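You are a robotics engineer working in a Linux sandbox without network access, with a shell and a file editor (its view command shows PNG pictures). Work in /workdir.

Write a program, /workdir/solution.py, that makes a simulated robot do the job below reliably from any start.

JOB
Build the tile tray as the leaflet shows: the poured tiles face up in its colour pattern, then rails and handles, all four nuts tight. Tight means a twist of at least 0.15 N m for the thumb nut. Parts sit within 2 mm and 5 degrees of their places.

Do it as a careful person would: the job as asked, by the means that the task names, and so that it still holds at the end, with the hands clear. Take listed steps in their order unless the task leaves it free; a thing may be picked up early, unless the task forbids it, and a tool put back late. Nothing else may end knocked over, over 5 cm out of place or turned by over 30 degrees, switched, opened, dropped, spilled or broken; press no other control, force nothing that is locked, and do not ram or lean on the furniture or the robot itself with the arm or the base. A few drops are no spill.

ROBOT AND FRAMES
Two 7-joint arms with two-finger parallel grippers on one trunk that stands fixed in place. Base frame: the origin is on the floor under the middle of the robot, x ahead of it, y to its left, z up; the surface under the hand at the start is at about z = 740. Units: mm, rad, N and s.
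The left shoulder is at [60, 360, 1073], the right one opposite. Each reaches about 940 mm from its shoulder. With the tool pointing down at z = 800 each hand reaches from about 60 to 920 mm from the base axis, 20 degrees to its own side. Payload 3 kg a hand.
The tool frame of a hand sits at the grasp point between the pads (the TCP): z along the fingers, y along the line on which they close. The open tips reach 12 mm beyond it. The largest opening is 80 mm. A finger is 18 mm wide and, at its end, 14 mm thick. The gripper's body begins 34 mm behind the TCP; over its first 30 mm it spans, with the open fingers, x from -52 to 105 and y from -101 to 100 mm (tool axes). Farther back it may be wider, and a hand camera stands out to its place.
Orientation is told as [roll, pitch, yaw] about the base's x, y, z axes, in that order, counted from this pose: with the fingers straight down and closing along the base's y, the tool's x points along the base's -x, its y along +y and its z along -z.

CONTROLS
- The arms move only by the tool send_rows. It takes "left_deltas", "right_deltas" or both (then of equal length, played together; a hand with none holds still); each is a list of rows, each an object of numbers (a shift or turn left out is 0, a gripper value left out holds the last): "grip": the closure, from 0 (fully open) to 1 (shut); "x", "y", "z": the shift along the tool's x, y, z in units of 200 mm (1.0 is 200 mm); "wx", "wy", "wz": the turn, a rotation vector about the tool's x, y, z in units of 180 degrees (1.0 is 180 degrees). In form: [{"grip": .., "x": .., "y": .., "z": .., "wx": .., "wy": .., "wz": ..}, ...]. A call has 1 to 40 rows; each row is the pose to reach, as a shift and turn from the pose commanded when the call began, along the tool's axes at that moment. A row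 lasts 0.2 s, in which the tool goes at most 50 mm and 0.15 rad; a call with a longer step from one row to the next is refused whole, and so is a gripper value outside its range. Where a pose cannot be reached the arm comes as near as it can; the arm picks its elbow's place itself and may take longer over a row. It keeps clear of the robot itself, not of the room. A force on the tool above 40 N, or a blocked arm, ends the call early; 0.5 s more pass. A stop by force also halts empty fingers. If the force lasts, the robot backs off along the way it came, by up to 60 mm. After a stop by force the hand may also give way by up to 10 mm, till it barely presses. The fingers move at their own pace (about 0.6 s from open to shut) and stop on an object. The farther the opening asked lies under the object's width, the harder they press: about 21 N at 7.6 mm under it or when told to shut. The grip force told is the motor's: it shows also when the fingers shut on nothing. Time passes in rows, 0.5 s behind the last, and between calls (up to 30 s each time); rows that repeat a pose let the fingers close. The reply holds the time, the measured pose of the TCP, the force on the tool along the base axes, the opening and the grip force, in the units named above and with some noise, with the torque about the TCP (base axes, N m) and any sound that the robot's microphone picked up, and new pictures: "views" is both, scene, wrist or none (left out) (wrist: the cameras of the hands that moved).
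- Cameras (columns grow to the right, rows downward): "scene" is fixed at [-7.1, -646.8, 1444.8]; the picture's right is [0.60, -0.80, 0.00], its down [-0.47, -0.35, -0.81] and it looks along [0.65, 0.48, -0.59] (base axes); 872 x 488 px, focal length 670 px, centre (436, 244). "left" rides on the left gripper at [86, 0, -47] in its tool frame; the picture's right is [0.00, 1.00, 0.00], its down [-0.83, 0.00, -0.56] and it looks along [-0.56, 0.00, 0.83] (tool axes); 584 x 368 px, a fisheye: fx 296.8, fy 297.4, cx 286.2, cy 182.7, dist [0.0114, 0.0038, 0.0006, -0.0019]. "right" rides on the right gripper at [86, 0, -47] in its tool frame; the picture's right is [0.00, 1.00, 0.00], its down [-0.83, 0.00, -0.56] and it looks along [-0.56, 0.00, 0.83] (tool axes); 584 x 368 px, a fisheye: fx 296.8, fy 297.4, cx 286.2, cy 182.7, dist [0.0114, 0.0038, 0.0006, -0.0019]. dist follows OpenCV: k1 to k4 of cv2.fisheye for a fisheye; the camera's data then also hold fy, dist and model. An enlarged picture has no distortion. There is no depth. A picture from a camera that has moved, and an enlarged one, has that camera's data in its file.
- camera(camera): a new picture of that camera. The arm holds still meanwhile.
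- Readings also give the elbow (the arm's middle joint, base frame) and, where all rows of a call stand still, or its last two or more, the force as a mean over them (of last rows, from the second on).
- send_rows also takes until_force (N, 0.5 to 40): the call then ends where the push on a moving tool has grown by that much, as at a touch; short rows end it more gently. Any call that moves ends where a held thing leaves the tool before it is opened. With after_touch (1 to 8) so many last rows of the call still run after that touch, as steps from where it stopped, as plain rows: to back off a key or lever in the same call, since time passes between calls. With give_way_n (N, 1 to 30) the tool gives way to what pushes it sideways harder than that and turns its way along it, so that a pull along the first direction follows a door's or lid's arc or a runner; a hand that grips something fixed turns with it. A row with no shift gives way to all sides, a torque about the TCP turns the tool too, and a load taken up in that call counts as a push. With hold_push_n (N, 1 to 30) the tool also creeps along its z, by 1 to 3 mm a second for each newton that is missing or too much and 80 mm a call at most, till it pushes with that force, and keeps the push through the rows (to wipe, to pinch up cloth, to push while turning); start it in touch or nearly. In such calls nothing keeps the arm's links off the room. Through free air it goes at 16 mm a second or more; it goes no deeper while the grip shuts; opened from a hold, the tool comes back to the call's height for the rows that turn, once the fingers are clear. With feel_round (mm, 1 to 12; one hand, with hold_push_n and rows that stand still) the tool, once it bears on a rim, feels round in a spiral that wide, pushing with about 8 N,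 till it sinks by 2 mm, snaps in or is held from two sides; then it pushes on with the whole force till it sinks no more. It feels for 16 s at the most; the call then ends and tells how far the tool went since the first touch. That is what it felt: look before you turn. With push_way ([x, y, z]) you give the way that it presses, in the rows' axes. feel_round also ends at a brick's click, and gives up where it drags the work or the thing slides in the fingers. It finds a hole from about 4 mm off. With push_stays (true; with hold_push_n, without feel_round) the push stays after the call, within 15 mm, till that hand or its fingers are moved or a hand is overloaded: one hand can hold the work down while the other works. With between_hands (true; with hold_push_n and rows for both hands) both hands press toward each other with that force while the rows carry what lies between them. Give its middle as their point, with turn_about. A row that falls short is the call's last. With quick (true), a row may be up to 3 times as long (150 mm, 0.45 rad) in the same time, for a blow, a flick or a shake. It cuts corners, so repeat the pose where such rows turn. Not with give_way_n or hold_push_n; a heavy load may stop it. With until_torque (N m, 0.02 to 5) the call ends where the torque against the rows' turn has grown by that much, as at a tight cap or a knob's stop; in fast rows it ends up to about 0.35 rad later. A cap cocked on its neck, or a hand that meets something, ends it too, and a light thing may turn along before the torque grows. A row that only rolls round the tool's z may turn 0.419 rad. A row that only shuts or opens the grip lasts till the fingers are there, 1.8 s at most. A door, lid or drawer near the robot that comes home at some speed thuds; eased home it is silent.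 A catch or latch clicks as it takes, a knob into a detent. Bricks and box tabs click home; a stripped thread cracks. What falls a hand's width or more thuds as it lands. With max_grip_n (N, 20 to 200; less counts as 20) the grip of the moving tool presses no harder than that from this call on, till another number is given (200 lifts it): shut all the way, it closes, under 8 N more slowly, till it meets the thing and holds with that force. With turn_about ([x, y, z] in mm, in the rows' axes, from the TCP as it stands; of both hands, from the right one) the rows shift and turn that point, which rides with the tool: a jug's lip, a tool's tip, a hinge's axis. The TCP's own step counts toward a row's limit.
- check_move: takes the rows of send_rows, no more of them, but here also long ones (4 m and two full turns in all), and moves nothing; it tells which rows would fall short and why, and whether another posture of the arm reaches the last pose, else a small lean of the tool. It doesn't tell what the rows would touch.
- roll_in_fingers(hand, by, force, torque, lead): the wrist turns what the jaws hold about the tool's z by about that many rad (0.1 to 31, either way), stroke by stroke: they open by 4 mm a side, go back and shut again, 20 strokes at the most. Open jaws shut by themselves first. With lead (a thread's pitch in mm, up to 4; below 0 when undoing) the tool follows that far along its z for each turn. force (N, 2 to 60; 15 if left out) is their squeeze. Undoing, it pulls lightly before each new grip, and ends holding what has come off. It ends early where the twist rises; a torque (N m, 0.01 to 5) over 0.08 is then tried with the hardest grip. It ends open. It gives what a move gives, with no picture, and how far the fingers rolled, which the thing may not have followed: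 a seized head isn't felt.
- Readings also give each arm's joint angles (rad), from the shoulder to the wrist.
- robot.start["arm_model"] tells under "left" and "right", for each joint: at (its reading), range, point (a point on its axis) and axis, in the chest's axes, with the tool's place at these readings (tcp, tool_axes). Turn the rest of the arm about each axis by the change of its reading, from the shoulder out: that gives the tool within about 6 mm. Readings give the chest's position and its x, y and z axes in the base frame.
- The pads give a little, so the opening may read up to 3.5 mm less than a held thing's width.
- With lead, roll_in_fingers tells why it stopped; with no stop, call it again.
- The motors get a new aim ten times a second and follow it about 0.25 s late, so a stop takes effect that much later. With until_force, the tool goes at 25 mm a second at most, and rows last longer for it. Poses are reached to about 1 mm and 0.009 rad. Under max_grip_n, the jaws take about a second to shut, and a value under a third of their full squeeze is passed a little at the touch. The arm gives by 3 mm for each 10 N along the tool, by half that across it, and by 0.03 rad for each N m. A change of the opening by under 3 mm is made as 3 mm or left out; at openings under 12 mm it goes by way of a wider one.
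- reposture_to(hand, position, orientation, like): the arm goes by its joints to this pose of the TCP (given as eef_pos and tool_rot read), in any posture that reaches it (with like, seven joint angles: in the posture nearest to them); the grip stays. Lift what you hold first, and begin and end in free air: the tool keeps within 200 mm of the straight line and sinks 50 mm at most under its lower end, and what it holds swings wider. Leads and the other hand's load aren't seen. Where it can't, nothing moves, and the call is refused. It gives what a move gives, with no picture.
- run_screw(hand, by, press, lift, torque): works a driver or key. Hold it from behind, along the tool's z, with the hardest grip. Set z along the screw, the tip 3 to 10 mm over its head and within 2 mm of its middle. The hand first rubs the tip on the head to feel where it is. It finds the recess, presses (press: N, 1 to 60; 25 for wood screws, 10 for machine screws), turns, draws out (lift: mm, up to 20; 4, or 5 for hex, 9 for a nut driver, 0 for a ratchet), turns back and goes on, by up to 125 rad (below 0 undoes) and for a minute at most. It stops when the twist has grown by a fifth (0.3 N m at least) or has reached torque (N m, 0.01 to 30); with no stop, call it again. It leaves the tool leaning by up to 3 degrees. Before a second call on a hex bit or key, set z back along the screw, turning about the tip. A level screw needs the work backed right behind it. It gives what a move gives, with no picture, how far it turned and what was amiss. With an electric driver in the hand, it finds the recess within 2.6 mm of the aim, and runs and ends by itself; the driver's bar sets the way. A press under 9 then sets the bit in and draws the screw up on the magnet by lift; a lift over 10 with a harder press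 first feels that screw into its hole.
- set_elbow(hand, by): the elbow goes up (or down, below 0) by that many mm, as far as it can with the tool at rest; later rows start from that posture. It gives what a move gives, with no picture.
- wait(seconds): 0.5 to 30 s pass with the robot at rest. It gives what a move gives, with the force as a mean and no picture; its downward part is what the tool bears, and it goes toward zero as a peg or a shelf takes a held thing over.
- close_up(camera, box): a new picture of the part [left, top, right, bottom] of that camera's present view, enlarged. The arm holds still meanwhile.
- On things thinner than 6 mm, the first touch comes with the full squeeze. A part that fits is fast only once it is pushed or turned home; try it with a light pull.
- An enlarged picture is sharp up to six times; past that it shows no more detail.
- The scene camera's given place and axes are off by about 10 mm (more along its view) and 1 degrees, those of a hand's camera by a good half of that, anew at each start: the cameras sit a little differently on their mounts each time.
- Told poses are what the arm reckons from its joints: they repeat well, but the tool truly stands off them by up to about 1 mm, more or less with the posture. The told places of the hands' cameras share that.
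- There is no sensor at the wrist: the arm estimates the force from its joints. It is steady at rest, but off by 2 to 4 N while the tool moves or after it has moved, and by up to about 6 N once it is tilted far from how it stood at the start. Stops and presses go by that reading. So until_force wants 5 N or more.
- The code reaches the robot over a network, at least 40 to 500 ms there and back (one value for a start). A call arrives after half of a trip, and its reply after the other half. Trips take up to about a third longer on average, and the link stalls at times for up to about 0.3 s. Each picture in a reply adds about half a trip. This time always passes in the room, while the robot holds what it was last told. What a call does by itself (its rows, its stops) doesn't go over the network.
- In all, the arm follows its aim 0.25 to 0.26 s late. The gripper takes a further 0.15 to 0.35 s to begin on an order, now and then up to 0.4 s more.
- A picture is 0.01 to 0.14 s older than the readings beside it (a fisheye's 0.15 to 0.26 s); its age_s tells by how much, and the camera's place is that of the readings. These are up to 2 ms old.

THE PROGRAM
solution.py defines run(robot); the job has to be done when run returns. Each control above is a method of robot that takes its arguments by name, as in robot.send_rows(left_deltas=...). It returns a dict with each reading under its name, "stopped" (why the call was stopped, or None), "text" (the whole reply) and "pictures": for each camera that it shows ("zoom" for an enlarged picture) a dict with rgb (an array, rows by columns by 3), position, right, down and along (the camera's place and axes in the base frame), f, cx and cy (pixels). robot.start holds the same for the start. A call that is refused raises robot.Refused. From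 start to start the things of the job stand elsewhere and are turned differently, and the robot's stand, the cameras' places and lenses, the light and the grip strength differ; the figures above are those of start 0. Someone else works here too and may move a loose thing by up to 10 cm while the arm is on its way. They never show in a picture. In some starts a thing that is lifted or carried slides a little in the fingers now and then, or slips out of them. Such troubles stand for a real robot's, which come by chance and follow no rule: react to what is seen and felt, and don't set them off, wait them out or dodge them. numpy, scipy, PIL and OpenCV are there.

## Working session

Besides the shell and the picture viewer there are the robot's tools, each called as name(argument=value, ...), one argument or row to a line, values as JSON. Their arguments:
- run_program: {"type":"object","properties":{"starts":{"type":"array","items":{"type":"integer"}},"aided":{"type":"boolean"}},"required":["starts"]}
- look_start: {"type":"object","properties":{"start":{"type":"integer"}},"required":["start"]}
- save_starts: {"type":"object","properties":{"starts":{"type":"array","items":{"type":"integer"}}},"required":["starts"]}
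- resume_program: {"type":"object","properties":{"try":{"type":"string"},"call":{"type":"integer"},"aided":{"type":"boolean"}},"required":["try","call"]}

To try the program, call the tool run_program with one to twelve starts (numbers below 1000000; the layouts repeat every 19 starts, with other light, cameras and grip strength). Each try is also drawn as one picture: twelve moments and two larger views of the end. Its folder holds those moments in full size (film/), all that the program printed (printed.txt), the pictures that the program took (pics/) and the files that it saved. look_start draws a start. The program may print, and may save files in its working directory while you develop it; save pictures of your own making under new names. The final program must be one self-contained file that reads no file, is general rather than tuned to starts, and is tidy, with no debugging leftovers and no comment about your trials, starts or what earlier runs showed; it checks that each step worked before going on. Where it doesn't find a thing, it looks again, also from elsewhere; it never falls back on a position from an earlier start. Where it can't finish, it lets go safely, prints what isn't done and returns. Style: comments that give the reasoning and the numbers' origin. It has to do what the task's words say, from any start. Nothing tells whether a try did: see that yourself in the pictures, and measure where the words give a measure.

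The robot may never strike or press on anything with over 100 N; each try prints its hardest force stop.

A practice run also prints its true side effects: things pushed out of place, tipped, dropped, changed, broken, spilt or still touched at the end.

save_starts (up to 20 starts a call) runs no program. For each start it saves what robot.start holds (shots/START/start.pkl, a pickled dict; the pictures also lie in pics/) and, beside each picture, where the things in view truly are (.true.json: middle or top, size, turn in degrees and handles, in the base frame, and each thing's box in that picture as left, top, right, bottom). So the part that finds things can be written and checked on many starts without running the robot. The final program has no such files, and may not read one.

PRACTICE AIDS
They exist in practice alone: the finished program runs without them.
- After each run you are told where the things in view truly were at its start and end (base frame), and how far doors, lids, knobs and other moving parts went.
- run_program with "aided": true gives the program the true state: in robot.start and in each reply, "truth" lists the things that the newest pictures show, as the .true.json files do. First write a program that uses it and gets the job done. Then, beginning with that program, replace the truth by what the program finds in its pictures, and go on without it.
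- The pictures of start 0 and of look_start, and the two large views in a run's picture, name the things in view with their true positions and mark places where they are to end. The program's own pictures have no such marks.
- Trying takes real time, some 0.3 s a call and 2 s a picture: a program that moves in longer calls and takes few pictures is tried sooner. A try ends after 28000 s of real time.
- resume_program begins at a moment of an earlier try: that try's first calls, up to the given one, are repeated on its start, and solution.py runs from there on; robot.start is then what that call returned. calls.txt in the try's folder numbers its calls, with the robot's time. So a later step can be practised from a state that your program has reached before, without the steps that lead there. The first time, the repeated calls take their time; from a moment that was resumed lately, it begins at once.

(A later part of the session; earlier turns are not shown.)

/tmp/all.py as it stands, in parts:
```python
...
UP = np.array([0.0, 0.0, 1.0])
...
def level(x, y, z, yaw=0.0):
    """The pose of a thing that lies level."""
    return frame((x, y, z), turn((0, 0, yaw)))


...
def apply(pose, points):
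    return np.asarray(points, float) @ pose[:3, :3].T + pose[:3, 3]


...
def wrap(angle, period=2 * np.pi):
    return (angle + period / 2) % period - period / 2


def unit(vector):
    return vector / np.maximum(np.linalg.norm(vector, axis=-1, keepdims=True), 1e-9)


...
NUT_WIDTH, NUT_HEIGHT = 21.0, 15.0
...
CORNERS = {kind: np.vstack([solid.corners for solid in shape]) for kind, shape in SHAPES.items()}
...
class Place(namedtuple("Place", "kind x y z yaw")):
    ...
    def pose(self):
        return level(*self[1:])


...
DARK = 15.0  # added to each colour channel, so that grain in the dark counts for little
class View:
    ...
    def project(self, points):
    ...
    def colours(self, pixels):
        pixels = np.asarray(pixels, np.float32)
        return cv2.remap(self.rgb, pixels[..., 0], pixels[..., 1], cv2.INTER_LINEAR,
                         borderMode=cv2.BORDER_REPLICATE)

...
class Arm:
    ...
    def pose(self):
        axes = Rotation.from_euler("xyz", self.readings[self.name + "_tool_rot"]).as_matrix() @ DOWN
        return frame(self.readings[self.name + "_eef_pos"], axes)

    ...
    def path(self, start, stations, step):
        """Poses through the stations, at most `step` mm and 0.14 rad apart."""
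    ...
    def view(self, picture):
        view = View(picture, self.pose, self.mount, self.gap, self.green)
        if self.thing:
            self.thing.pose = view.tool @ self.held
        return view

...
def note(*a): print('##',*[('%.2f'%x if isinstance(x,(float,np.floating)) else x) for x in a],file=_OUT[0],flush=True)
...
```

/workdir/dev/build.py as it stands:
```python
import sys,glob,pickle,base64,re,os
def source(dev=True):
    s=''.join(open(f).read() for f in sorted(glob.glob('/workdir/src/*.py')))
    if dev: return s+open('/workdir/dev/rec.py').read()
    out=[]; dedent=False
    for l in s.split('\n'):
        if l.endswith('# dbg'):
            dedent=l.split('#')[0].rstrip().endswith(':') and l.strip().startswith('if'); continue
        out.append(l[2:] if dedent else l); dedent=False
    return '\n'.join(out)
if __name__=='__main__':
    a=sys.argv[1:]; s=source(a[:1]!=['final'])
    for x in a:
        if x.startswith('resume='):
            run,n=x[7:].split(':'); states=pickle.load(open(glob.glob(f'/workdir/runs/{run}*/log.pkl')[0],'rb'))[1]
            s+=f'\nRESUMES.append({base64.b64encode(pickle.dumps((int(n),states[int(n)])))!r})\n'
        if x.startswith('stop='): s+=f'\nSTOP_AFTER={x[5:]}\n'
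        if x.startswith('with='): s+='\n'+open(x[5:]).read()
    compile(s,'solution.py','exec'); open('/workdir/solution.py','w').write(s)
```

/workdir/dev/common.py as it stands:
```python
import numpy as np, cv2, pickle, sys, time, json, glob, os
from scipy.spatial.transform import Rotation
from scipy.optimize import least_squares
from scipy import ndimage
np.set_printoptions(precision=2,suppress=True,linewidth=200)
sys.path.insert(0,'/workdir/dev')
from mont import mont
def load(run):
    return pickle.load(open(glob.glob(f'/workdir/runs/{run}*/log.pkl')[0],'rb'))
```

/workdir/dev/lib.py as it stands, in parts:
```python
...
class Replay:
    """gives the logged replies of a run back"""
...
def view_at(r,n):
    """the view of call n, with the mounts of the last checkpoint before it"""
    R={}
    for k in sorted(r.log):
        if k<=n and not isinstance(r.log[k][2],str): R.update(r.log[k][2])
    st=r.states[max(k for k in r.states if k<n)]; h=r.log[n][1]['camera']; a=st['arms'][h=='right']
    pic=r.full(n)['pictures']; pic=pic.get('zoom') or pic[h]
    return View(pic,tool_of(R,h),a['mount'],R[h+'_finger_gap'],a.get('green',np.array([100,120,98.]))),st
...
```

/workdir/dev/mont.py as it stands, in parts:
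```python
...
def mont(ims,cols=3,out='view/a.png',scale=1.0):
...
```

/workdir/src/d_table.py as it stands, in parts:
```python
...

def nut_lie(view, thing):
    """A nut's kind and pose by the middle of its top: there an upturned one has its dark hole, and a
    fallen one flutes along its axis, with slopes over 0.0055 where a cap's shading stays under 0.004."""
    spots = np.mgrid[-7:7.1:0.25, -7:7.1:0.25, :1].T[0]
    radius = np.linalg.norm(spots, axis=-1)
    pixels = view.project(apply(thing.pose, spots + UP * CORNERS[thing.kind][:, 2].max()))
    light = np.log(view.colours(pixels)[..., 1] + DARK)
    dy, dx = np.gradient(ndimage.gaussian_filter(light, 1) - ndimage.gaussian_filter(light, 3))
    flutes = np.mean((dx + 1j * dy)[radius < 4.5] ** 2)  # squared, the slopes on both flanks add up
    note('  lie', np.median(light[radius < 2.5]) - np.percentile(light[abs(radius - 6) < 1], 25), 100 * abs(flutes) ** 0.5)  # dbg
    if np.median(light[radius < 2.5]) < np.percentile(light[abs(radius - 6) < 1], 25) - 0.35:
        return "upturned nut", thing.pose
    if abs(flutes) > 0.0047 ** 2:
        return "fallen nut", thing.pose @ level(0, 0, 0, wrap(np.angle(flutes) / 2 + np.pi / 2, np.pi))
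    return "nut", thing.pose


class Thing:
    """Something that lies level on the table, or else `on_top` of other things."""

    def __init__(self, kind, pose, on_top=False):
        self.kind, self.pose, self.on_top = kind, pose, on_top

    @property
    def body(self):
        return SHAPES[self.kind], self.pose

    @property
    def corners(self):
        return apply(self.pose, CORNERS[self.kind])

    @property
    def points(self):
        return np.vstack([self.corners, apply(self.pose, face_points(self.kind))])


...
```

View /workdir/view/a.png

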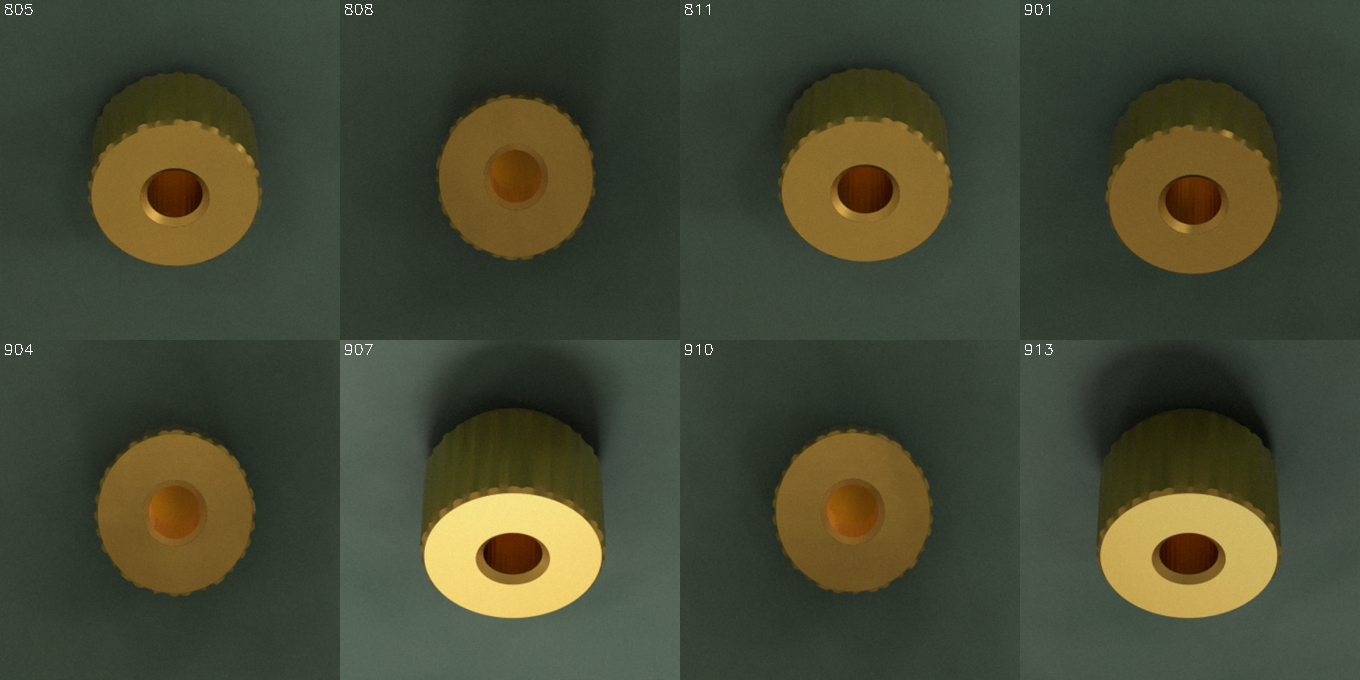

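```bash
cd /workdir; cat dev/lib.py; grep -c "^##   lie" runs/0[45]*/trace.txt | awk -F: '$2>4' | head -60; sed -n 1,60p src/c_camera.py
```

```text
import sys,glob
sys.path.insert(0,'/workdir/dev')
from common import *
from build import source
open('/tmp/all.py','w').write(source())
exec(compile(source(),'/tmp/all.py','exec'),globals())
def tool_of(r,h): return frame(r[h+'_eef_pos'],Rotation.from_euler('xyz',r[h+'_tool_rot']).as_matrix()@DOWN)
def views_of(log,mounts):
    R={}; out={}
    for i,(n,kw,r) in enumerate(log):
        R.update(r)
        if n in('close_up','camera') and kw['camera']!='scene':
            h=kw['camera']; out[i]=View(r['pictures']['zoom' if n=='close_up' else h],tool_of(R,h),mounts[h],R[h+'_finger_gap']); out[i].arm=h
    return out
def overlay(v,items,around=(),k=2,search=True,im=None):
    if im is None: im=cv2.resize(v.rgb[...,::-1],None,fx=k,fy=k,interpolation=cv2.INTER_CUBIC)
    for shape,pose in items:
        o=Outline(v,shape,pose,[a for a in list(around)+list(items) if a[1] is not pose])
        if len(o)==0: continue
        o.search(1); ok=o.support(pose)
        for p,g in zip(o.pixels,ok): cv2.circle(im,tuple(np.round((p+0.5)*k*16-8).astype(int)),16,(0,255,0) if g else (0,0,255),-1,cv2.LINE_AA,4)
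    return im
class Done(BaseException): pass
class Replay:
    """gives the logged replies of a run back"""
    replaying=True
    class Refused(Exception): pass
    def __init__(s,run,first=0,last=10**9):
        s.dir=glob.glob(f'/workdir/runs/{run}*/')[0]; s.log,s.states=pickle.load(open(s.dir+'log.pkl','rb')); s.n=first; s.last=last
        files=sorted((f for f in glob.glob(s.dir+'pics/*.png') if not os.path.basename(f).startswith('000')),key=lambda f:int(os.path.basename(f).split('_')[0]))
        ns=[n for n,(a,b,r) in sorted(s.log.items()) if n and not isinstance(r,str) and r.get('pictures')]
        s.files=dict(zip(ns,files[len(files)-len(ns):]))
        s.start=s.full(0) if first==0 else {}
    def full(s,n):
        r=dict(s.log[n][2])
        if r.get('pictures'):
            r['pictures']={k:dict(v,rgb=cv2.imread(s.files[n] if n else f'{s.dir}pics/000_{k}.png')[...,::-1]) for k,v in r['pictures'].items()}
        return r
    def __getattr__(s,name):
        def call(**kw):
            s.n+=1
            if s.n>s.last or s.n not in s.log: raise Done('end')
            if s.log[s.n][0]!=name: raise Done(f'diverged at {s.n}: {name} for {s.log[s.n][0]}')
            if isinstance(s.log[s.n][2],str): raise s.Refused(s.log[s.n][2])
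            return s.full(s.n)
        return call
def replay(name,first=0,last=10**9):
    global RESUME
    r=Replay(name,first,last); RESUME=(first,r.states[first]) if first else None
    try: run(r)
    except Done as e: print(e)
def view_at(r,n):
    """the view of call n, with the mounts of the last checkpoint before it"""
    R={}
    for k in sorted(r.log):
        if k<=n and not isinstance(r.log[k][2],str): R.update(r.log[k][2])
    st=r.states[max(k for k in r.states if k<n)]; h=r.log[n][1]['camera']; a=st['arms'][h=='right']
    pic=r.full(n)['pictures']; pic=pic.get('zoom') or pic[h]
    return View(pic,tool_of(R,h),a['mount'],R[h+'_finger_gap'],a.get('green',np.array([100,120,98.]))),st
def table_of(st):
    t=Table(); th=lambda x:Thing(x[0],x[1],x[2] is True)
    t.outline=st['outline']; t.tray=th(st['tray']); t.leaflet=th(st['leaflet']); t.loose=[th(x) for x in st['loose']]; t.built=[PLACES[i] for i in st['built']]
    return t
runs/040_start307/trace.txt:9
runs/040_start310/trace.txt:15
runs/041_start314/trace.txt:8
runs/041_start316/trace.txt:5
runs/041_start317/trace.txt:6
runs/041_start319/trace.txt:5
runs/041_start321/trace.txt:5
runs/041_start324/trace.txt:7
runs/049_start337/trace.txt:7
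runs/049_start338/trace.txt:5
runs/049_start339/trace.txt:5
runs/049_start342/trace.txt:7
runs/049_start343/trace.txt:6
runs/049_start344/trace.txt:6
runs/049_start345/trace.txt:5
runs/049_start346/trace.txt:7
runs/049_start347/trace.txt:5
runs/049_start348/trace.txt:5
runs/050_start340/trace.txt:6
runs/051_start350/trace.txt:6
runs/051_start352/trace.txt:9
runs/051_start353/trace.txt:5
runs/051_start354/trace.txt:5
runs/051_start355/trace.txt:7
runs/051_start357/trace.txt:5
runs/051_start358/trace.txt:6
runs/051_start359/trace.txt:5
runs/051_start360/trace.txt:5
runs/055_start342/trace.txt:8
runs/055_start345/trace.txt:14
runs/055_start348/trace.txt:23
runs/055_start353/trace.txt:9
runs/056_start343/trace.txt:33
runs/056_start346/trace.txt:21
runs/056_start347/trace.txt:17
runs/056_start350/trace.txt:32
runs/056_start354/trace.txt:8


# ----------------------------------------------------------------------------
# Pictures
# ----------------------------------------------------------------------------

DARK = 15.0  # added to each colour channel, so that grain in the dark counts for little


class View:
    """A hand camera's picture, with the tool's pose and opening at that moment."""

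    def __init__(self, picture, tool, mount, gap, green=None):
        self.rgb = np.ascontiguousarray(picture["rgb"])
        self.green = green  # the table's colour in this camera
        self.size = np.array(self.rgb.shape[1::-1])
        self.focal = np.array([picture["f"], picture.get("fy", picture["f"])], float)
        self.centre = np.array([picture["cx"], picture["cy"]], float)
        self.dist = np.asarray(picture["dist"], float) if picture.get("model") == "fisheye" else None
        self.tool = tool
        self.hand = [(finger_shape(round(gap)), tool)]  # the bodies that ride with the camera
        self.pose = tool @ mount  # the camera's

    @property
    def eye(self):
        return self.pose[:3, 3]

    def _bend(self, angle):
        square, k = angle * angle, self.dist
        return 1 + square * (k[0] + square * (k[1] + square * (k[2] + square * k[3])))

    def project(self, points):
        local = (np.asarray(points, float) - self.eye) @ self.pose[:3, :3]
        if self.dist is None:
            scale = 1 / np.maximum(local[..., 2], 1e-3)
        else:
            radius = np.hypot(local[..., 0], local[..., 1]) + 1e-9
            angle = np.minimum(np.arctan2(radius, local[..., 2]), 1.6)
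            scale = angle * self._bend(angle) / radius
        return local[..., :2] * scale[..., None] * self.focal + self.centre

    def rays(self, pixels):
        flat = (np.asarray(pixels, float) - self.centre) / self.focal
        if self.dist is None:
            ahead = np.ones(flat.shape[:-1])
        else:
            bent = angle = np.hypot(flat[..., 0], flat[..., 1]) + 1e-9
            for _ in range(3):
                angle = bent / self._bend(angle)
            ahead = bent / np.tan(angle)
        return unit(np.concatenate([flat, ahead[..., None]], -1)) @ self.pose[:3, :3].T

    def on_level(self, pixels, z):
        rays = self.rays(pixels)
        return self.eye + rays * ((z - self.eye[2]) / np.minimum(rays[..., 2], -1e-3))[..., None]

    def shows(self, pixels, margin=2):
        inside = np.all((pixels >= margin) & (pixels <= self.size - 1 - margin), -1)
        if self.dist is not None:  # a fisheye's corners are black beyond about 325 px
            inside &= np.linalg.norm(pixels - self.centre, axis=-1) < 318 - margin
```

```bash
cd /workdir; cat > dev/lie1.py <<'E'
from lib import *
import re
out=[]
for d in sorted(glob.glob('/workdir/runs/0[45][0-9]_*/')):
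    if not os.path.exists(d+'trace.txt') or not os.path.exists(d+'log.pkl'): continue
    L=open(d+'trace.txt').read().split('\n')
    if not any(l.startswith('##   lie') for l in L): continue
    name=d.split('/')[-2]
    try: r=Replay(name,1)
    except Exception as e: print(name,e); continue
    n=None;kind=None;pose=None
    for l in L:
        m=re.match(r'(\d+) close_up',l)
        if m: n=int(m[1])
        m=re.match(r'## (pick|drag) (.*nut)',l)
        if m: kind=m[2]
        m=re.match(r'##   part True \[(.*?)\] (\S+)',l)
        if m: pose=level(*map(float,m[1].split()),np.radians(float(m[2])))
        if l.startswith('##   lie'):
            try: v,st=view_at(r,n)
            except Exception as e: continue
            spots=np.mgrid[-14:14.1:0.25,-14:14.1:0.25,:1].T[0]
            P=[v.colours(v.project(apply(pose,spots+UP*h))).astype(np.float32) for h in (NUT_HEIGHT,CORNERS['fallen nut'][:,2].max())]
            ray=unit(v.eye-pose[:3,3]-UP*15)
            out.append((name,n,kind,np.degrees(np.arccos(ray[2])),P,l))
pickle.dump(out,open('/tmp/lie.pkl','wb')); print(len(out))
E
time dev/py dev/lie1.py
```

```text
379
real	0m11.116s
user	0m9.155s
sys	0m0.708s
```

```bash
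cd /workdir; cat > dev/lie2.py <<'E'
from lib import *
D=pickle.load(open('/tmp/lie.pkl','rb'))
spots=np.mgrid[-14:14.1:0.25,-14:14.1:0.25,:1].T[0]; radius=np.linalg.norm(spots,axis=-1)
rows=[]
for name,n,kind,ang,P,l in D:
    c=np.log(P[0]+DARK); g=c[...,1]; hue=c[...,0]-c[...,1]
    mid,ring=radius<2.5,abs(radius-6)<1
    dark=np.median(g[mid])-np.percentile(g[ring],25)
    red=np.median(hue[mid])-np.percentile(hue[ring],75)
    old=[float(x) for x in l.split()[2:4]]
    rows.append((red,dark,name,n,kind,ang,old,P[0]))
rows.sort(key=lambda r:-r[0])
ims=[]
sel=[r for r in rows if r[0]>0.015 or r[1]<-0.12 or r[4]!='nut' or r[6][1]>0.4]
print(len(sel), 'rest', len(rows)-len(sel))
for r in sel:
    im=np.ascontiguousarray(r[7][...,::-1].clip(0,255).astype(np.uint8))
    cv2.putText(im,f'{r[0]:.2f} {r[1]:.2f}',(1,11),0,0.42,(255,255,255),1); cv2.putText(im,f'{r[4][0]} {r[5]:.0f} {r[6][1]:.1f}',(1,110),0,0.42,(255,255,255),1); ims.append(im)
mont(ims,14)
E
dev/py dev/lie2.py
```

```text
100 rest 279
```

View /workdir/view/a.png

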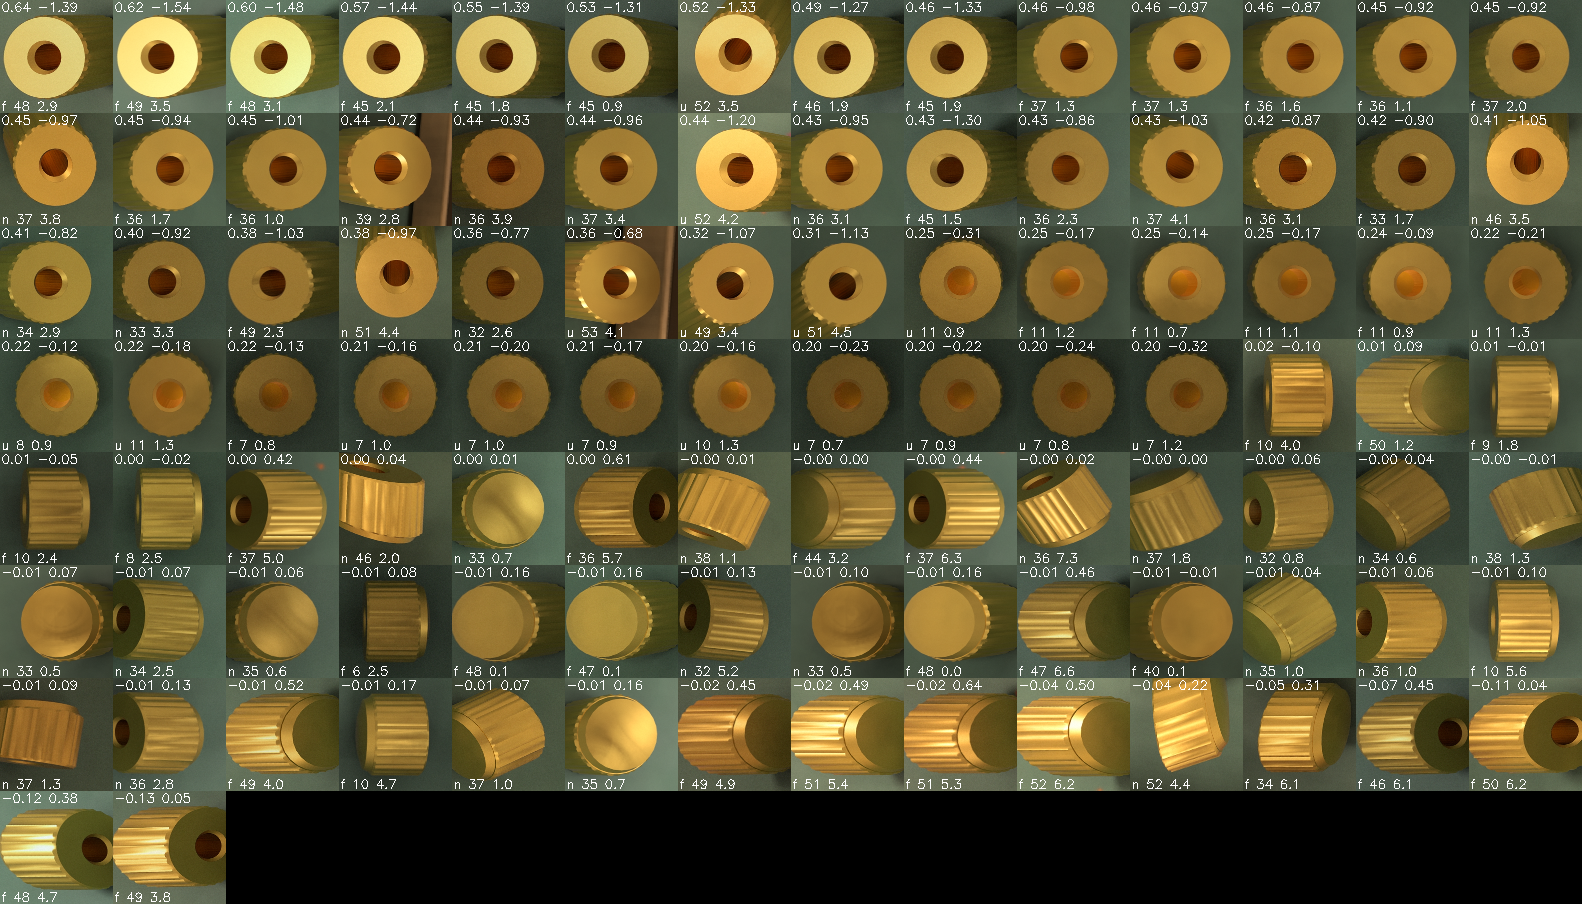

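```bash
cd /workdir; cat > dev/lie3.py <<'E'
from lib import *
D=pickle.load(open('/tmp/lie.pkl','rb'))
spots=np.mgrid[-14:14.1:0.25,-14:14.1:0.25,:1].T[0]; radius=np.linalg.norm(spots,axis=-1)
rows=[]
for name,n,kind,ang,P,l in D:
    c=np.log(P[0]+DARK); g=c[...,1]; hue=c[...,0]-c[...,1]
    mid,ring=radius<2.5,abs(radius-6)<1
    dark=np.median(g[mid])-np.percentile(g[ring],25)
    red=np.median(hue[mid])-np.percentile(hue[ring],75)
    old=[float(x) for x in l.split()[2:4]]
    rows.append((red,dark,name,n,kind,ang,old,P))
rows.sort(key=lambda r:-r[0])
sel=[i for i,r in enumerate(rows) if r[0]>0.015 or r[1]<-0.12 or r[4]!='nut' or r[6][1]>0.4]
lab={i:'n' for i in range(len(rows))}
for k,i in enumerate(sel): lab[i]='u' if k<53 else 'n' if k in (60,70,72,74,75,77,78,80,89) else 'f'
G=ndimage.gaussian_filter
def feat(P,kind,s1,s2,R,mode,h):
    im=P[{'top':int(kind=='fallen nut'),'low':0,'high':1}[h]]
    g=np.log(im[...,1]+DARK); b=G(g,s1)-G(g,s2)
    dy,dx=np.gradient(b)
    if mode=='g': z=np.mean((dx+1j*dy)[radius<R]**2)
    elif mode=='h':
        dxy,dxx=np.gradient(dx); dyy,_=np.gradient(dy)
        z=np.mean((((dxx-dyy)+2j*dxy)*(dxx+dyy))[radius<R])
    return 100*abs(z)**0.5
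for h in ('top','low'):
  for mode in 'gh':
    for s1,s2 in((0.7,1.5),(1,2),(1,3),(1.5,3)):
      for R in (3.5,4.5):
        v={c:sorted(feat(r[7],r[4],s1,s2,R,mode,h) for i,r in enumerate(rows) if lab[i]==c) for c in 'nf'}
        print(h,mode,s1,s2,R,np.round(v['n'][-5:],3),np.round(v['f'][:4],3),'ratio %.2f'%(v['f'][0]/v['n'][-1]))
E
dev/py dev/lie3.py
```

```text
top g 0.7 1.5 3.5 [0.27 0.28 0.34 0.43 0.44] [0.54 0.6  0.62 0.72] ratio 1.23
top g 0.7 1.5 4.5 [0.27 0.28 0.32 0.38 0.38] [0.51 0.66 0.66 0.67] ratio 1.32
top g 1 2 3.5 [0.27 0.3  0.38 0.44 0.46] [0.53 0.53 0.57 0.67] ratio 1.15
top g 1 2 4.5 [0.28 0.29 0.37 0.39 0.41] [0.45 0.57 0.64 0.65] ratio 1.08
top g 1 3 3.5 [0.45 0.48 0.62 0.67 0.81] [0.74 0.84 0.95 0.98] ratio 0.91
top g 1 3 4.5 [0.44 0.47 0.57 0.66 0.74] [0.63 0.82 0.97 1.  ] ratio 0.85
top g 1.5 3 3.5 [0.31 0.33 0.38 0.48 0.6 ] [0.46 0.58 0.6  0.64] ratio 0.77
top g 1.5 3 4.5 [0.31 0.33 0.37 0.49 0.55] [0.4  0.51 0.62 0.65] ratio 0.73
top h 0.7 1.5 3.5 [0.28 0.3  0.31 0.41 0.43] [0.47 0.56 0.61 0.69] ratio 1.09
top h 0.7 1.5 4.5 [0.25 0.28 0.28 0.36 0.37] [0.41 0.57 0.62 0.62] ratio 1.09
top h 1 2 3.5 [0.22 0.24 0.29 0.34 0.39] [0.39 0.43 0.47 0.59] ratio 1.01
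top h 1 2 4.5 [0.23 0.25 0.26 0.3  0.34] [0.28 0.47 0.47 0.5 ] ratio 0.83
top h 1 3 3.5 [0.28 0.33 0.41 0.48 0.51] [0.55 0.55 0.61 0.75] ratio 1.07
top h 1 3 4.5 [0.31 0.33 0.38 0.43 0.45] [0.39 0.59 0.65 0.7 ] ratio 0.86
top h 1.5 3 3.5 [0.17 0.2  0.26 0.28 0.3 ] [0.3  0.34 0.35 0.4 ] ratio 0.98
top h 1.5 3 4.5 [0.19 0.19 0.25 0.25 0.28] [0.25 0.32 0.4  0.42] ratio 0.91
low g 0.7 1.5 3.5 [0.27 0.28 0.34 0.43 0.44] [0.54 0.6  0.62 0.72] ratio 1.23
low g 0.7 1.5 4.5 [0.37 0.38 0.38 0.41 0.47] [0.51 0.66 0.66 0.67] ratio 1.07
low g 1 2 3.5 [0.27 0.3  0.38 0.44 0.46] [0.53 0.53 0.57 0.67] ratio 1.15
low g 1 2 4.5 [0.37 0.39 0.4  0.41 0.45] [0.45 0.57 0.64 0.65] ratio 1.00
low g 1 3 3.5 [0.45 0.48 0.62 0.67 0.81] [0.74 0.84 0.95 0.98] ratio 0.91
low g 1 3 4.5 [0.57 0.58 0.66 0.66 0.74] [0.63 0.82 0.97 1.  ] ratio 0.85
low g 1.5 3 3.5 [0.31 0.33 0.38 0.48 0.6 ] [0.46 0.58 0.6  0.64] ratio 0.77
low g 1.5 3 4.5 [0.37 0.37 0.42 0.49 0.55] [0.4  0.51 0.62 0.65] ratio 0.73
low h 0.7 1.5 3.5 [0.28 0.3  0.31 0.41 0.43] [0.47 0.56 0.61 0.72] ratio 1.09
low h 0.7 1.5 4.5 [0.32 0.36 0.36 0.37 0.42] [0.41 0.57 0.62 0.62] ratio 0.96
low h 1 2 3.5 [0.22 0.24 0.29 0.34 0.39] [0.39 0.43 0.47 0.59] ratio 1.01
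low h 1 2 4.5 [0.28 0.3  0.31 0.34 0.35] [0.28 0.47 0.47 0.5 ] ratio 0.80
low h 1 3 3.5 [0.28 0.33 0.41 0.48 0.51] [0.55 0.55 0.61 0.75] ratio 1.07
low h 1 3 4.5 [0.38 0.42 0.43 0.45 0.45] [0.39 0.59 0.65 0.7 ] ratio 0.85
low h 1.5 3 3.5 [0.17 0.2  0.26 0.28 0.3 ] [0.3  0.34 0.35 0.4 ] ratio 0.98
low h 1.5 3 4.5 [0.24 0.25 0.25 0.25 0.28] [0.25 0.32 0.4  0.42] ratio 0.91
```

```bash
cd /workdir; sed -i '/^def feat/,$d' dev/lie3.py; cat >> dev/lie3.py <<'E'
def feat(P,kind,s1,s2,R,mode):
    im=P[int(kind=='fallen nut')]
    g=np.log(im[...,1]+DARK); b=G(g,s1)-G(g,s2)
    dy,dx=np.gradient(b); z=(dx+1j*dy)[radius<R]**2
    if mode=='coh': return abs(z.mean())/abs(z).mean()
    if mode=='unit': return abs((z/abs(z)).mean())
    if mode=='prod': return 100*abs(z.mean())**0.5*abs(z.mean())/abs(z).mean()
    if mode=='prodg':
        dy,dx=np.gradient(G(g,3)); zz=(dx+1j*dy)[radius<R]**2
        return 100*abs(z.mean())**0.5-10*abs(zz.mean())**0.5
for mode in ('coh','unit','prod','prodg'):
    for s1,s2 in((0.7,1.5),(1,2),(1,3),(1.5,3)):
      for R in (4.5,5.5):
        v={c:sorted(feat(r[7],r[4],s1,s2,R,mode) for i,r in enumerate(rows) if lab[i]==c) for c in 'nf'}
        print(mode,s1,s2,R,np.round(v['n'][-5:],3),np.round(v['f'][:4],3),'ratio %.2f'%(v['f'][0]/v['n'][-1]))
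E
dev/py dev/lie3.py
```

```text
coh 0.7 1.5 4.5 [0.35 0.42 0.45 0.46 0.53] [0.14 0.39 0.5  0.5 ] ratio 0.27
coh 0.7 1.5 5.5 [0.39 0.4  0.43 0.49 0.63] [0.06 0.09 0.1  0.15] ratio 0.10
coh 1 2 4.5 [0.44 0.48 0.65 0.67 0.69] [0.14 0.46 0.54 0.57] ratio 0.20
coh 1 2 5.5 [0.53 0.64 0.65 0.66 0.74] [0.03 0.04 0.18 0.26] ratio 0.04
coh 1 3 4.5 [0.53 0.56 0.73 0.74 0.81] [0.15 0.51 0.58 0.62] ratio 0.18
coh 1 3 5.5 [0.57 0.67 0.72 0.73 0.79] [0.04 0.12 0.22 0.31] ratio 0.06
coh 1.5 3 4.5 [0.64 0.68 0.77 0.81 0.89] [0.17 0.55 0.61 0.61] ratio 0.20
coh 1.5 3 5.5 [0.63 0.64 0.77 0.8  0.86] [0.09 0.25 0.25 0.26] ratio 0.10
unit 0.7 1.5 4.5 [0.11 0.13 0.2  0.24 0.28] [0.21 0.22 0.25 0.28] ratio 0.74
unit 0.7 1.5 5.5 [0.1  0.11 0.15 0.22 0.24] [0.19 0.2  0.26 0.27] ratio 0.79
unit 1 2 4.5 [0.17 0.21 0.35 0.36 0.38] [0.25 0.33 0.38 0.45] ratio 0.67
unit 1 2 5.5 [0.16 0.16 0.3  0.33 0.33] [0.26 0.29 0.36 0.4 ] ratio 0.77
unit 1 3 4.5 [0.23 0.26 0.44 0.46 0.48] [0.3  0.38 0.45 0.49] ratio 0.62
unit 1 3 5.5 [0.18 0.25 0.39 0.4  0.43] [0.29 0.35 0.44 0.45] ratio 0.68
unit 1.5 3 4.5 [0.27 0.38 0.51 0.54 0.6 ] [0.4  0.5  0.53 0.54] ratio 0.67
unit 1.5 3 5.5 [0.22 0.35 0.47 0.48 0.49] [0.39 0.44 0.5  0.51] ratio 0.79
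prod 0.7 1.5 4.5 [0.09 0.11 0.17 0.17 0.17] [0.07 0.26 0.4  0.44] ratio 0.41
prod 0.7 1.5 5.5 [0.13 0.14 0.15 0.16 0.16] [0.03 0.04 0.05 0.09] ratio 0.17
prod 1 2 4.5 [0.12 0.12 0.24 0.26 0.29] [0.06 0.3  0.39 0.44] ratio 0.22
prod 1 2 5.5 [0.21 0.23 0.23 0.23 0.25] [0.01 0.01 0.11 0.19] ratio 0.03
prod 1 3 4.5 [0.21 0.23 0.43 0.48 0.61] [0.09 0.5  0.61 0.67] ratio 0.16
prod 1 3 5.5 [0.3  0.37 0.38 0.43 0.52] [0.02 0.07 0.21 0.32] ratio 0.03
prod 1.5 3 4.5 [0.14 0.19 0.3  0.37 0.49] [0.07 0.34 0.4  0.44] ratio 0.14
prod 1.5 3 5.5 [0.2  0.25 0.28 0.34 0.42] [0.03 0.1  0.12 0.17] ratio 0.06
prodg 0.7 1.5 4.5 [0.22 0.22 0.22 0.25 0.34] [0.47 0.61 0.64 0.64] ratio 1.38
prodg 0.7 1.5 5.5 [0.2  0.2  0.23 0.31 0.35] [0.39 0.42 0.42 0.58] ratio 1.11
prodg 1 2 4.5 [0.23 0.24 0.25 0.26 0.35] [0.41 0.54 0.59 0.63] ratio 1.17
prodg 1 2 5.5 [0.24 0.24 0.25 0.32 0.38] [0.2  0.22 0.51 0.55] ratio 0.53
prodg 1 3 4.5 [0.39 0.42 0.52 0.54 0.59] [0.6  0.78 0.95 0.96] ratio 1.02
prodg 1 3 5.5 [0.4  0.48 0.49 0.53 0.6 ] [0.36 0.55 0.73 0.87] ratio 0.60
prodg 1.5 3 4.5 [0.26 0.28 0.33 0.35 0.39] [0.37 0.47 0.6  0.61] ratio 0.95
prodg 1.5 3 5.5 [0.25 0.31 0.33 0.35 0.37] [0.28 0.36 0.44 0.55] ratio 0.75
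```

```bash
cd /workdir; cat > /tmp/e.py <<'E'
s=open('src/d_table.py').read()
a=s.index('def nut_lie'); b=s.index('class Thing:')
s=s[:a]+'''def nut_lie(view, thing):
    """A nut's kind and pose by the middle of its top. An upturned one has its hole there, in which the light
    is reflected again and again: it is at least 20 % redder than the face, where other tops keep within 2 %.
    A fallen one has flutes along its axis, with slopes over 0.005 where a cap's sheen stays under 0.004."""
    spots = np.mgrid[-7:7.1:0.25, -7:7.1:0.25, :1].T[0]
    radius = np.linalg.norm(spots, axis=-1)
    face, top = (np.log(view.colours(view.project(apply(thing.pose, spots + UP * height))) + DARK)
                 for height in (NUT_HEIGHT, CORNERS[thing.kind][:, 2].max()))
    redness = face[..., 0] - face[..., 1]
    dy, dx = np.gradient(ndimage.gaussian_filter(top[..., 1], 0.7) - ndimage.gaussian_filter(top[..., 1], 1.5))
    flutes = np.mean((dx + 1j * dy)[radius < 4.5] ** 2)  # squared, the slopes on both flanks add up
    note('  lie', np.median(redness[radius < 2.5]) - np.percentile(redness[abs(radius - 6) < 1], 75), 100 * abs(flutes) ** 0.5)  # dbg
    if np.median(redness[radius < 2.5]) > np.percentile(redness[abs(radius - 6) < 1], 75) + 0.1:
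        return "upturned nut", thing.pose
    if abs(flutes) > 0.0043 ** 2:
        return "fallen nut", thing.pose @ level(0, 0, 0, wrap(np.angle(flutes) / 2 + np.pi / 2, np.pi))
    return "nut", thing.pose


'''+s[b:]
open('src/d_table.py','w').write(s)
E
python3 /tmp/e.py; sed -n 14,100p src/f_plan.py; grep -n "fell short" -B12 runs/056_start350/trace.txt | cut -c1-200 | head -90
```

```text
Handling = namedtuple("Handling", "width tips offsets symmetry entry drop")
HANDLING = {
    "rail": Handling(17.7, 6.0, (50, 25, 0, -25, -50, 80, -80, 105, -105), 2, STUD_TOP - FLOOR, 8.0),
    "handle": Handling(17.8, 26.0, (28, 0, -28, 40, -40), 2, STUD_TOP - FLOOR - RAIL_HEIGHT, 4.0),
    "nut": Handling(20.8, 5.0, (0,), 12, STUD_TOP - FLOOR - RAIL_HEIGHT - HANDLE_FOOT, 2.0),
    # A fallen bar is gripped near an end, which leaves room for the other hand.
    "fallen rail": Handling(RAIL_HEIGHT, 6.0, (66, 25, 0, -25, -66, 100, -100), 2, None, None),
    "fallen handle": Handling(HANDLE_FOOT, 4.0, (84,), 1, None, None),
    "fallen nut": Handling(20.8, 5.0, (0,), 1, None, None),
    "upturned nut": Handling(20.8, 5.0, (0,), 12, None, None),
    # The tips can't pass a tile's neighbours, so it falls the last 7 mm between the ridges' chamfers.
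    **dict.fromkeys(COLOURS, Handling(TILE_WIDTH, 2.2, (0, 12, -12, 20, -20), 4, 6.0, 7.2)),
}
TAKING = {"rail": 66, "handle": 40}  # where the other hand then grips: the hands' bodies stay 20 mm apart
# At the table a hand can lean by 0.75 rad with its camera up and by 0.45 rad with it down. That swing
# tips a nut onto its next face: off its cap it takes 1.1 rad, off its flank 0.6 rad.
TUMBLE = 1.2
TUMBLED = {"upturned nut": "fallen nut", "fallen nut": "nut"}
SLACKS = (8, 5, 3)  # mm between each open finger and a part, the roomiest first
# Points under a tile: closer together than a ridge is wide, and inside its edges by more than a fit's error.
UNDERSIDE = np.mgrid[-21:22:3, -21:22:3, :1].reshape(3, -1).T

# tool: where the hand grips; pose: the part's, chosen among its symmetries to face the hand
Grip = namedtuple("Grip", "cost arm thing pose tool opening")
# The part is to end within reach of one of the takers, and off the reserved bodies' ground.
Move = namedtuple("Move", "grip takers reserved")
# The shut fingertips press on the thing's top at `tool` and slide it by `shift`.
Drag = namedtuple("Drag", "cost arm thing tool shift")


@lru_cache(maxsize=None)
def hand_points(gap):
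    """The hand's underside in the tool's frame. The fingers flare from 14 to 26 mm; the body and
    the camera are drawn 3 to 5 mm oversize. At 7 mm apart, no stud slips between the points."""
    profile = ((0, TIP), (5, TIP), (10, TIP), (14.3, TIP), (18, -8), (22, -14), (26, -20))
    fingers = [(x, side * (gap / 2 + out), z) for side in (-1, 1) for x in np.linspace(-9, 9, 5) for out, z in profile]
    body = [(x, y, -31) for x in range(-56, 113, 7) for y in range(-105, 106, 7) if x < 45 or abs(y) <= 35]
    # A leaning hand overhangs with its sides.
    sides = [(x, y, z) for x, y, _ in body if x in (-56, 112) or abs(y) == 105 for z in range(-42, -90, -11)]
    return np.array(fingers + body + sides)


def symmetric(kind, pose):
    """The poses in which a thing looks the same as in this one."""
    count = HANDLING[kind].symmetry if kind in HANDLING else 2
    return [pose @ level(0, 0, 0, 2 * np.pi * number / count) for number in range(count)]


@lru_cache(maxsize=None)
def grip_poses(kind, for_mounting):
    """(cost, tool pose in the part's frame) pairs. Leaning gains reach and lifts the hand's body
    off a neighbour, but such a grip only serves to move a part to a better spot."""
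    handling, poses = HANDLING[kind], []
    if kind in TUMBLED and for_mounting:  # the tips reach 3 mm past the nut's middle
        middle = level(0, 0, CORNERS[kind][:, 2].max() / 2 + 2)
        return [(0.0, middle @ upright((0, 0, 0), yaw, pitch) @ frame((0, 0, 3 - TIP)))
                for yaw, pitch in ((0, 0.74), (np.pi, -0.39))]
    pitches, rolls, offsets = [0.0], [0.0], handling.offsets[:1]
    if not for_mounting:
        pitches, offsets = [0.0, 0.2, -0.2, 0.36, -0.36, 0.5, -0.5, 0.65], handling.offsets
        rolls = [0.0, 0.18, -0.18, 0.33, -0.33] if is_bar(kind) else rolls
    for offset, pitch, roll in itertools.product(offsets, pitches, rolls):
        axes = turn((0, pitch, 0)) @ turn((roll, 0, 0)) @ DOWN
        lowest = 9 * abs(np.sin(pitch)) + 28 * abs(np.sin(roll))  # a tip's corner under the tips' middle
        tips = np.array([-offset, 0, max(handling.tips, lowest + 2)])
        cost = 2 * abs(pitch) + 4 * abs(roll) + (offset / CORNERS[kind][:, 0].max()) ** 2
        poses.append((cost, frame(tips - TIP * axes[:, 2], axes)))
    if not for_mounting:  # shallow grips, as for a tile that has fallen between the ridges
        for offset, (cost, depth) in itertools.product(offsets[:1] if is_bar(kind) else offsets, ((1.5, 4), (2, 2.2))):
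            poses.append((cost + abs(offset) / 50, frame((-offset, 0, CORNERS[kind][:, 2].max() - depth + TIP), DOWN)))
    if handling.symmetry == 1:  # its other end is the mirror image
        poses += [(cost, level(0, 0, 0, np.pi) @ pose) for cost, pose in poses]
    return poses


def as_held(kind, pose, tool):
    """The part's pose in the tool's frame once the pads have centred it and turned it square."""
    found = inverse(tool) @ pose
    if kind == "handle" and abs(found[1, 2]) > 0.1:  # held by the edges of its thin top, it keeps a roll
        return found
    pitch = np.arctan2(found[0, 2], -found[2, 2])
    axes = turn((0, -pitch, 0)) @ DOWN @ turn((0, 0, np.pi * (found[1, 1] < 0)))
    return frame(found[:3, 3] * (1, 0, 1), axes)


def settled(pose, relief):
    """How a tile comes to rest at a spot: on the plane over the ground that is lowest under its middle."""
1839-1173 send_rows right=4 until=6 (2.7) 2582.9 [740.9, -179.6, 757.0] [0.004, -0.002, 0.002] [-0.7, 0.4, 0.2] 19.8 43.5
1840-1174 send_rows right=1 (1.6) 2584.7 [740.5, -179.7, 756.3] [0.004, -0.002, 0.002] [-0.8, 0.3, -1.6] 29.0 0.1
1841-1175 send_rows right=1 (0.7) 2585.6 [740.3, -180.2, 785.8] [0.004, -0.002, 0.002] [-0.8, 0.0, -2.8] 29.0 0.0
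1842-## checkpoint 1175 real 2904
1843-## pick fallen nut right [ 740.68 -179.53  740.  ] cost 1.20 lean 22.35 swing 0.08
1844-1176 send_rows right=24 (3.8) 2591.2 [744.6, -179.9, 835.6] [0.0, -0.391, -3.14] [0.5, 1.0, -1.7] 79.5 0.0
1845-1177 camera camer=right (1.3)
1846-1178 close_up camer=right box=[241, 96, 316, 179] (1.0)
1847-##   part True [ 742.5  -179.45  740.  ] 4.11 moved [ 1.81  0.08 -0.  ]
1848-##   lie 0.56 3.45
1849-1179 send_rows right=1 (1.6) 2594.1 [744.5, -179.8, 835.5] [0.0, -0.391, -3.141] [0.5, 1.0, -1.7] 37.0 0.0
1850-1180 send_rows right=11 (2.7) 2597.3 [744.0, -175.7, 784.0] [0.005, -0.372, -1.812] [-1.5, 1.0, -1.6] 37.0 0.0
1851:## !!! MISHAP the right arm fell short
--
1944-1246 send_rows right=4 until=6 (2.6) 2701.2 [740.2, -199.5, 757.3] [0.0, 0.004, 1.571] [-0.9, 0.8, -0.2] 19.5 43.7
1945-1247 send_rows right=1 (1.5) 2702.6 [739.9, -199.8, 756.8] [0.0, 0.004, 1.573] [-0.1, 0.6, -1.7] 28.6 0.0
1946-1248 send_rows right=1 (0.9) 2703.5 [739.0, -200.2, 785.9] [0.0, 0.004, 1.571] [0.2, 0.8, -1.5] 28.6 0.1
1947-## checkpoint 1248 real 3036
1948-## pick fallen nut right [ 740.2  -199.57  740.  ] cost -0.02 lean 42.40 swing 0.33
1949-1249 send_rows right=9 (2.4) 2706.1 [739.8, -193.7, 834.0] [0.002, 0.733, 1.571] [-0.6, 2.4, -1.8] 79.5 0.0
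1950-1250 camera camer=right (1.0)
1951-1251 close_up camer=right box=[253, 254, 311, 305] (1.1)
1952-##   part True [ 739.74 -198.57  740.  ] 89.18 moved [-0.46  1.   -0.  ]
1953-##   lie -0.05 0.93
1954-1252 send_rows right=1 (1.7) 2709.1 [739.9, -194.0, 834.0] [0.0, 0.735, 1.571] [-0.4, 2.3, -1.7] 37.0 0.0
1955-1253 send_rows right=11 (1.7) 2711.3 [741.2, -194.7, 806.0] [0.007, 0.607, 0.958] [-1.0, 0.0, -1.2] 37.0 0.1
1956:## !!! MISHAP the right arm fell short
--
2038-1313 send_rows right=4 until=6 (2.7) 2804.7 [739.8, -199.7, 756.7] [-0.003, 0.002, 1.567] [-0.8, -0.5, -1.1] 19.5 44.2 stopped in row 4 (right hand): the force on the tool changed by as much as w
2039-1314 send_rows right=1 (1.5) 2806.3 [740.0, -200.0, 756.8] [-0.003, 0.002, 1.567] [-1.0, -0.9, -1.8] 28.6 0.1
2040-1315 send_rows right=1 (0.7) 2807.4 [740.2, -200.3, 787.1] [-0.005, 0.002, 1.567] [-0.7, 0.2, -2.9] 28.6 0.0
2041-## checkpoint 1315 real 3155
2042-## pick fallen nut right [ 739.85 -199.46  740.  ] cost 0.98 lean 42.40 swing 0.17
2043-1316 send_rows right=9 (2.3) 2810.0 [740.2, -193.5, 833.9] [0.002, 0.738, 1.574] [-1.4, -0.4, -1.9] 79.7 0.0
2044-1317 camera camer=right (0.9)
2045-1318 close_up camer=right box=[254, 254, 311, 305] (1.2)
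2046-##   part True [ 740.   -198.56  740.  ] 88.27 moved [ 0.15  0.9  -0.  ]
2047-##   lie -0.09 0.71
2048-1319 send_rows right=1 (1.5) 2812.4 [740.3, -193.9, 834.0] [0.002, 0.738, 1.574] [-1.4, -0.1, -2.0] 37.0 0.1
2049-1320 send_rows right=11 (1.9) 2814.6 [741.0, -195.9, 805.6] [0.004, 0.621, 0.976] [1.3, 0.8, -2.4] 37.0 0.1
2050:## !!! MISHAP the right arm fell short
```

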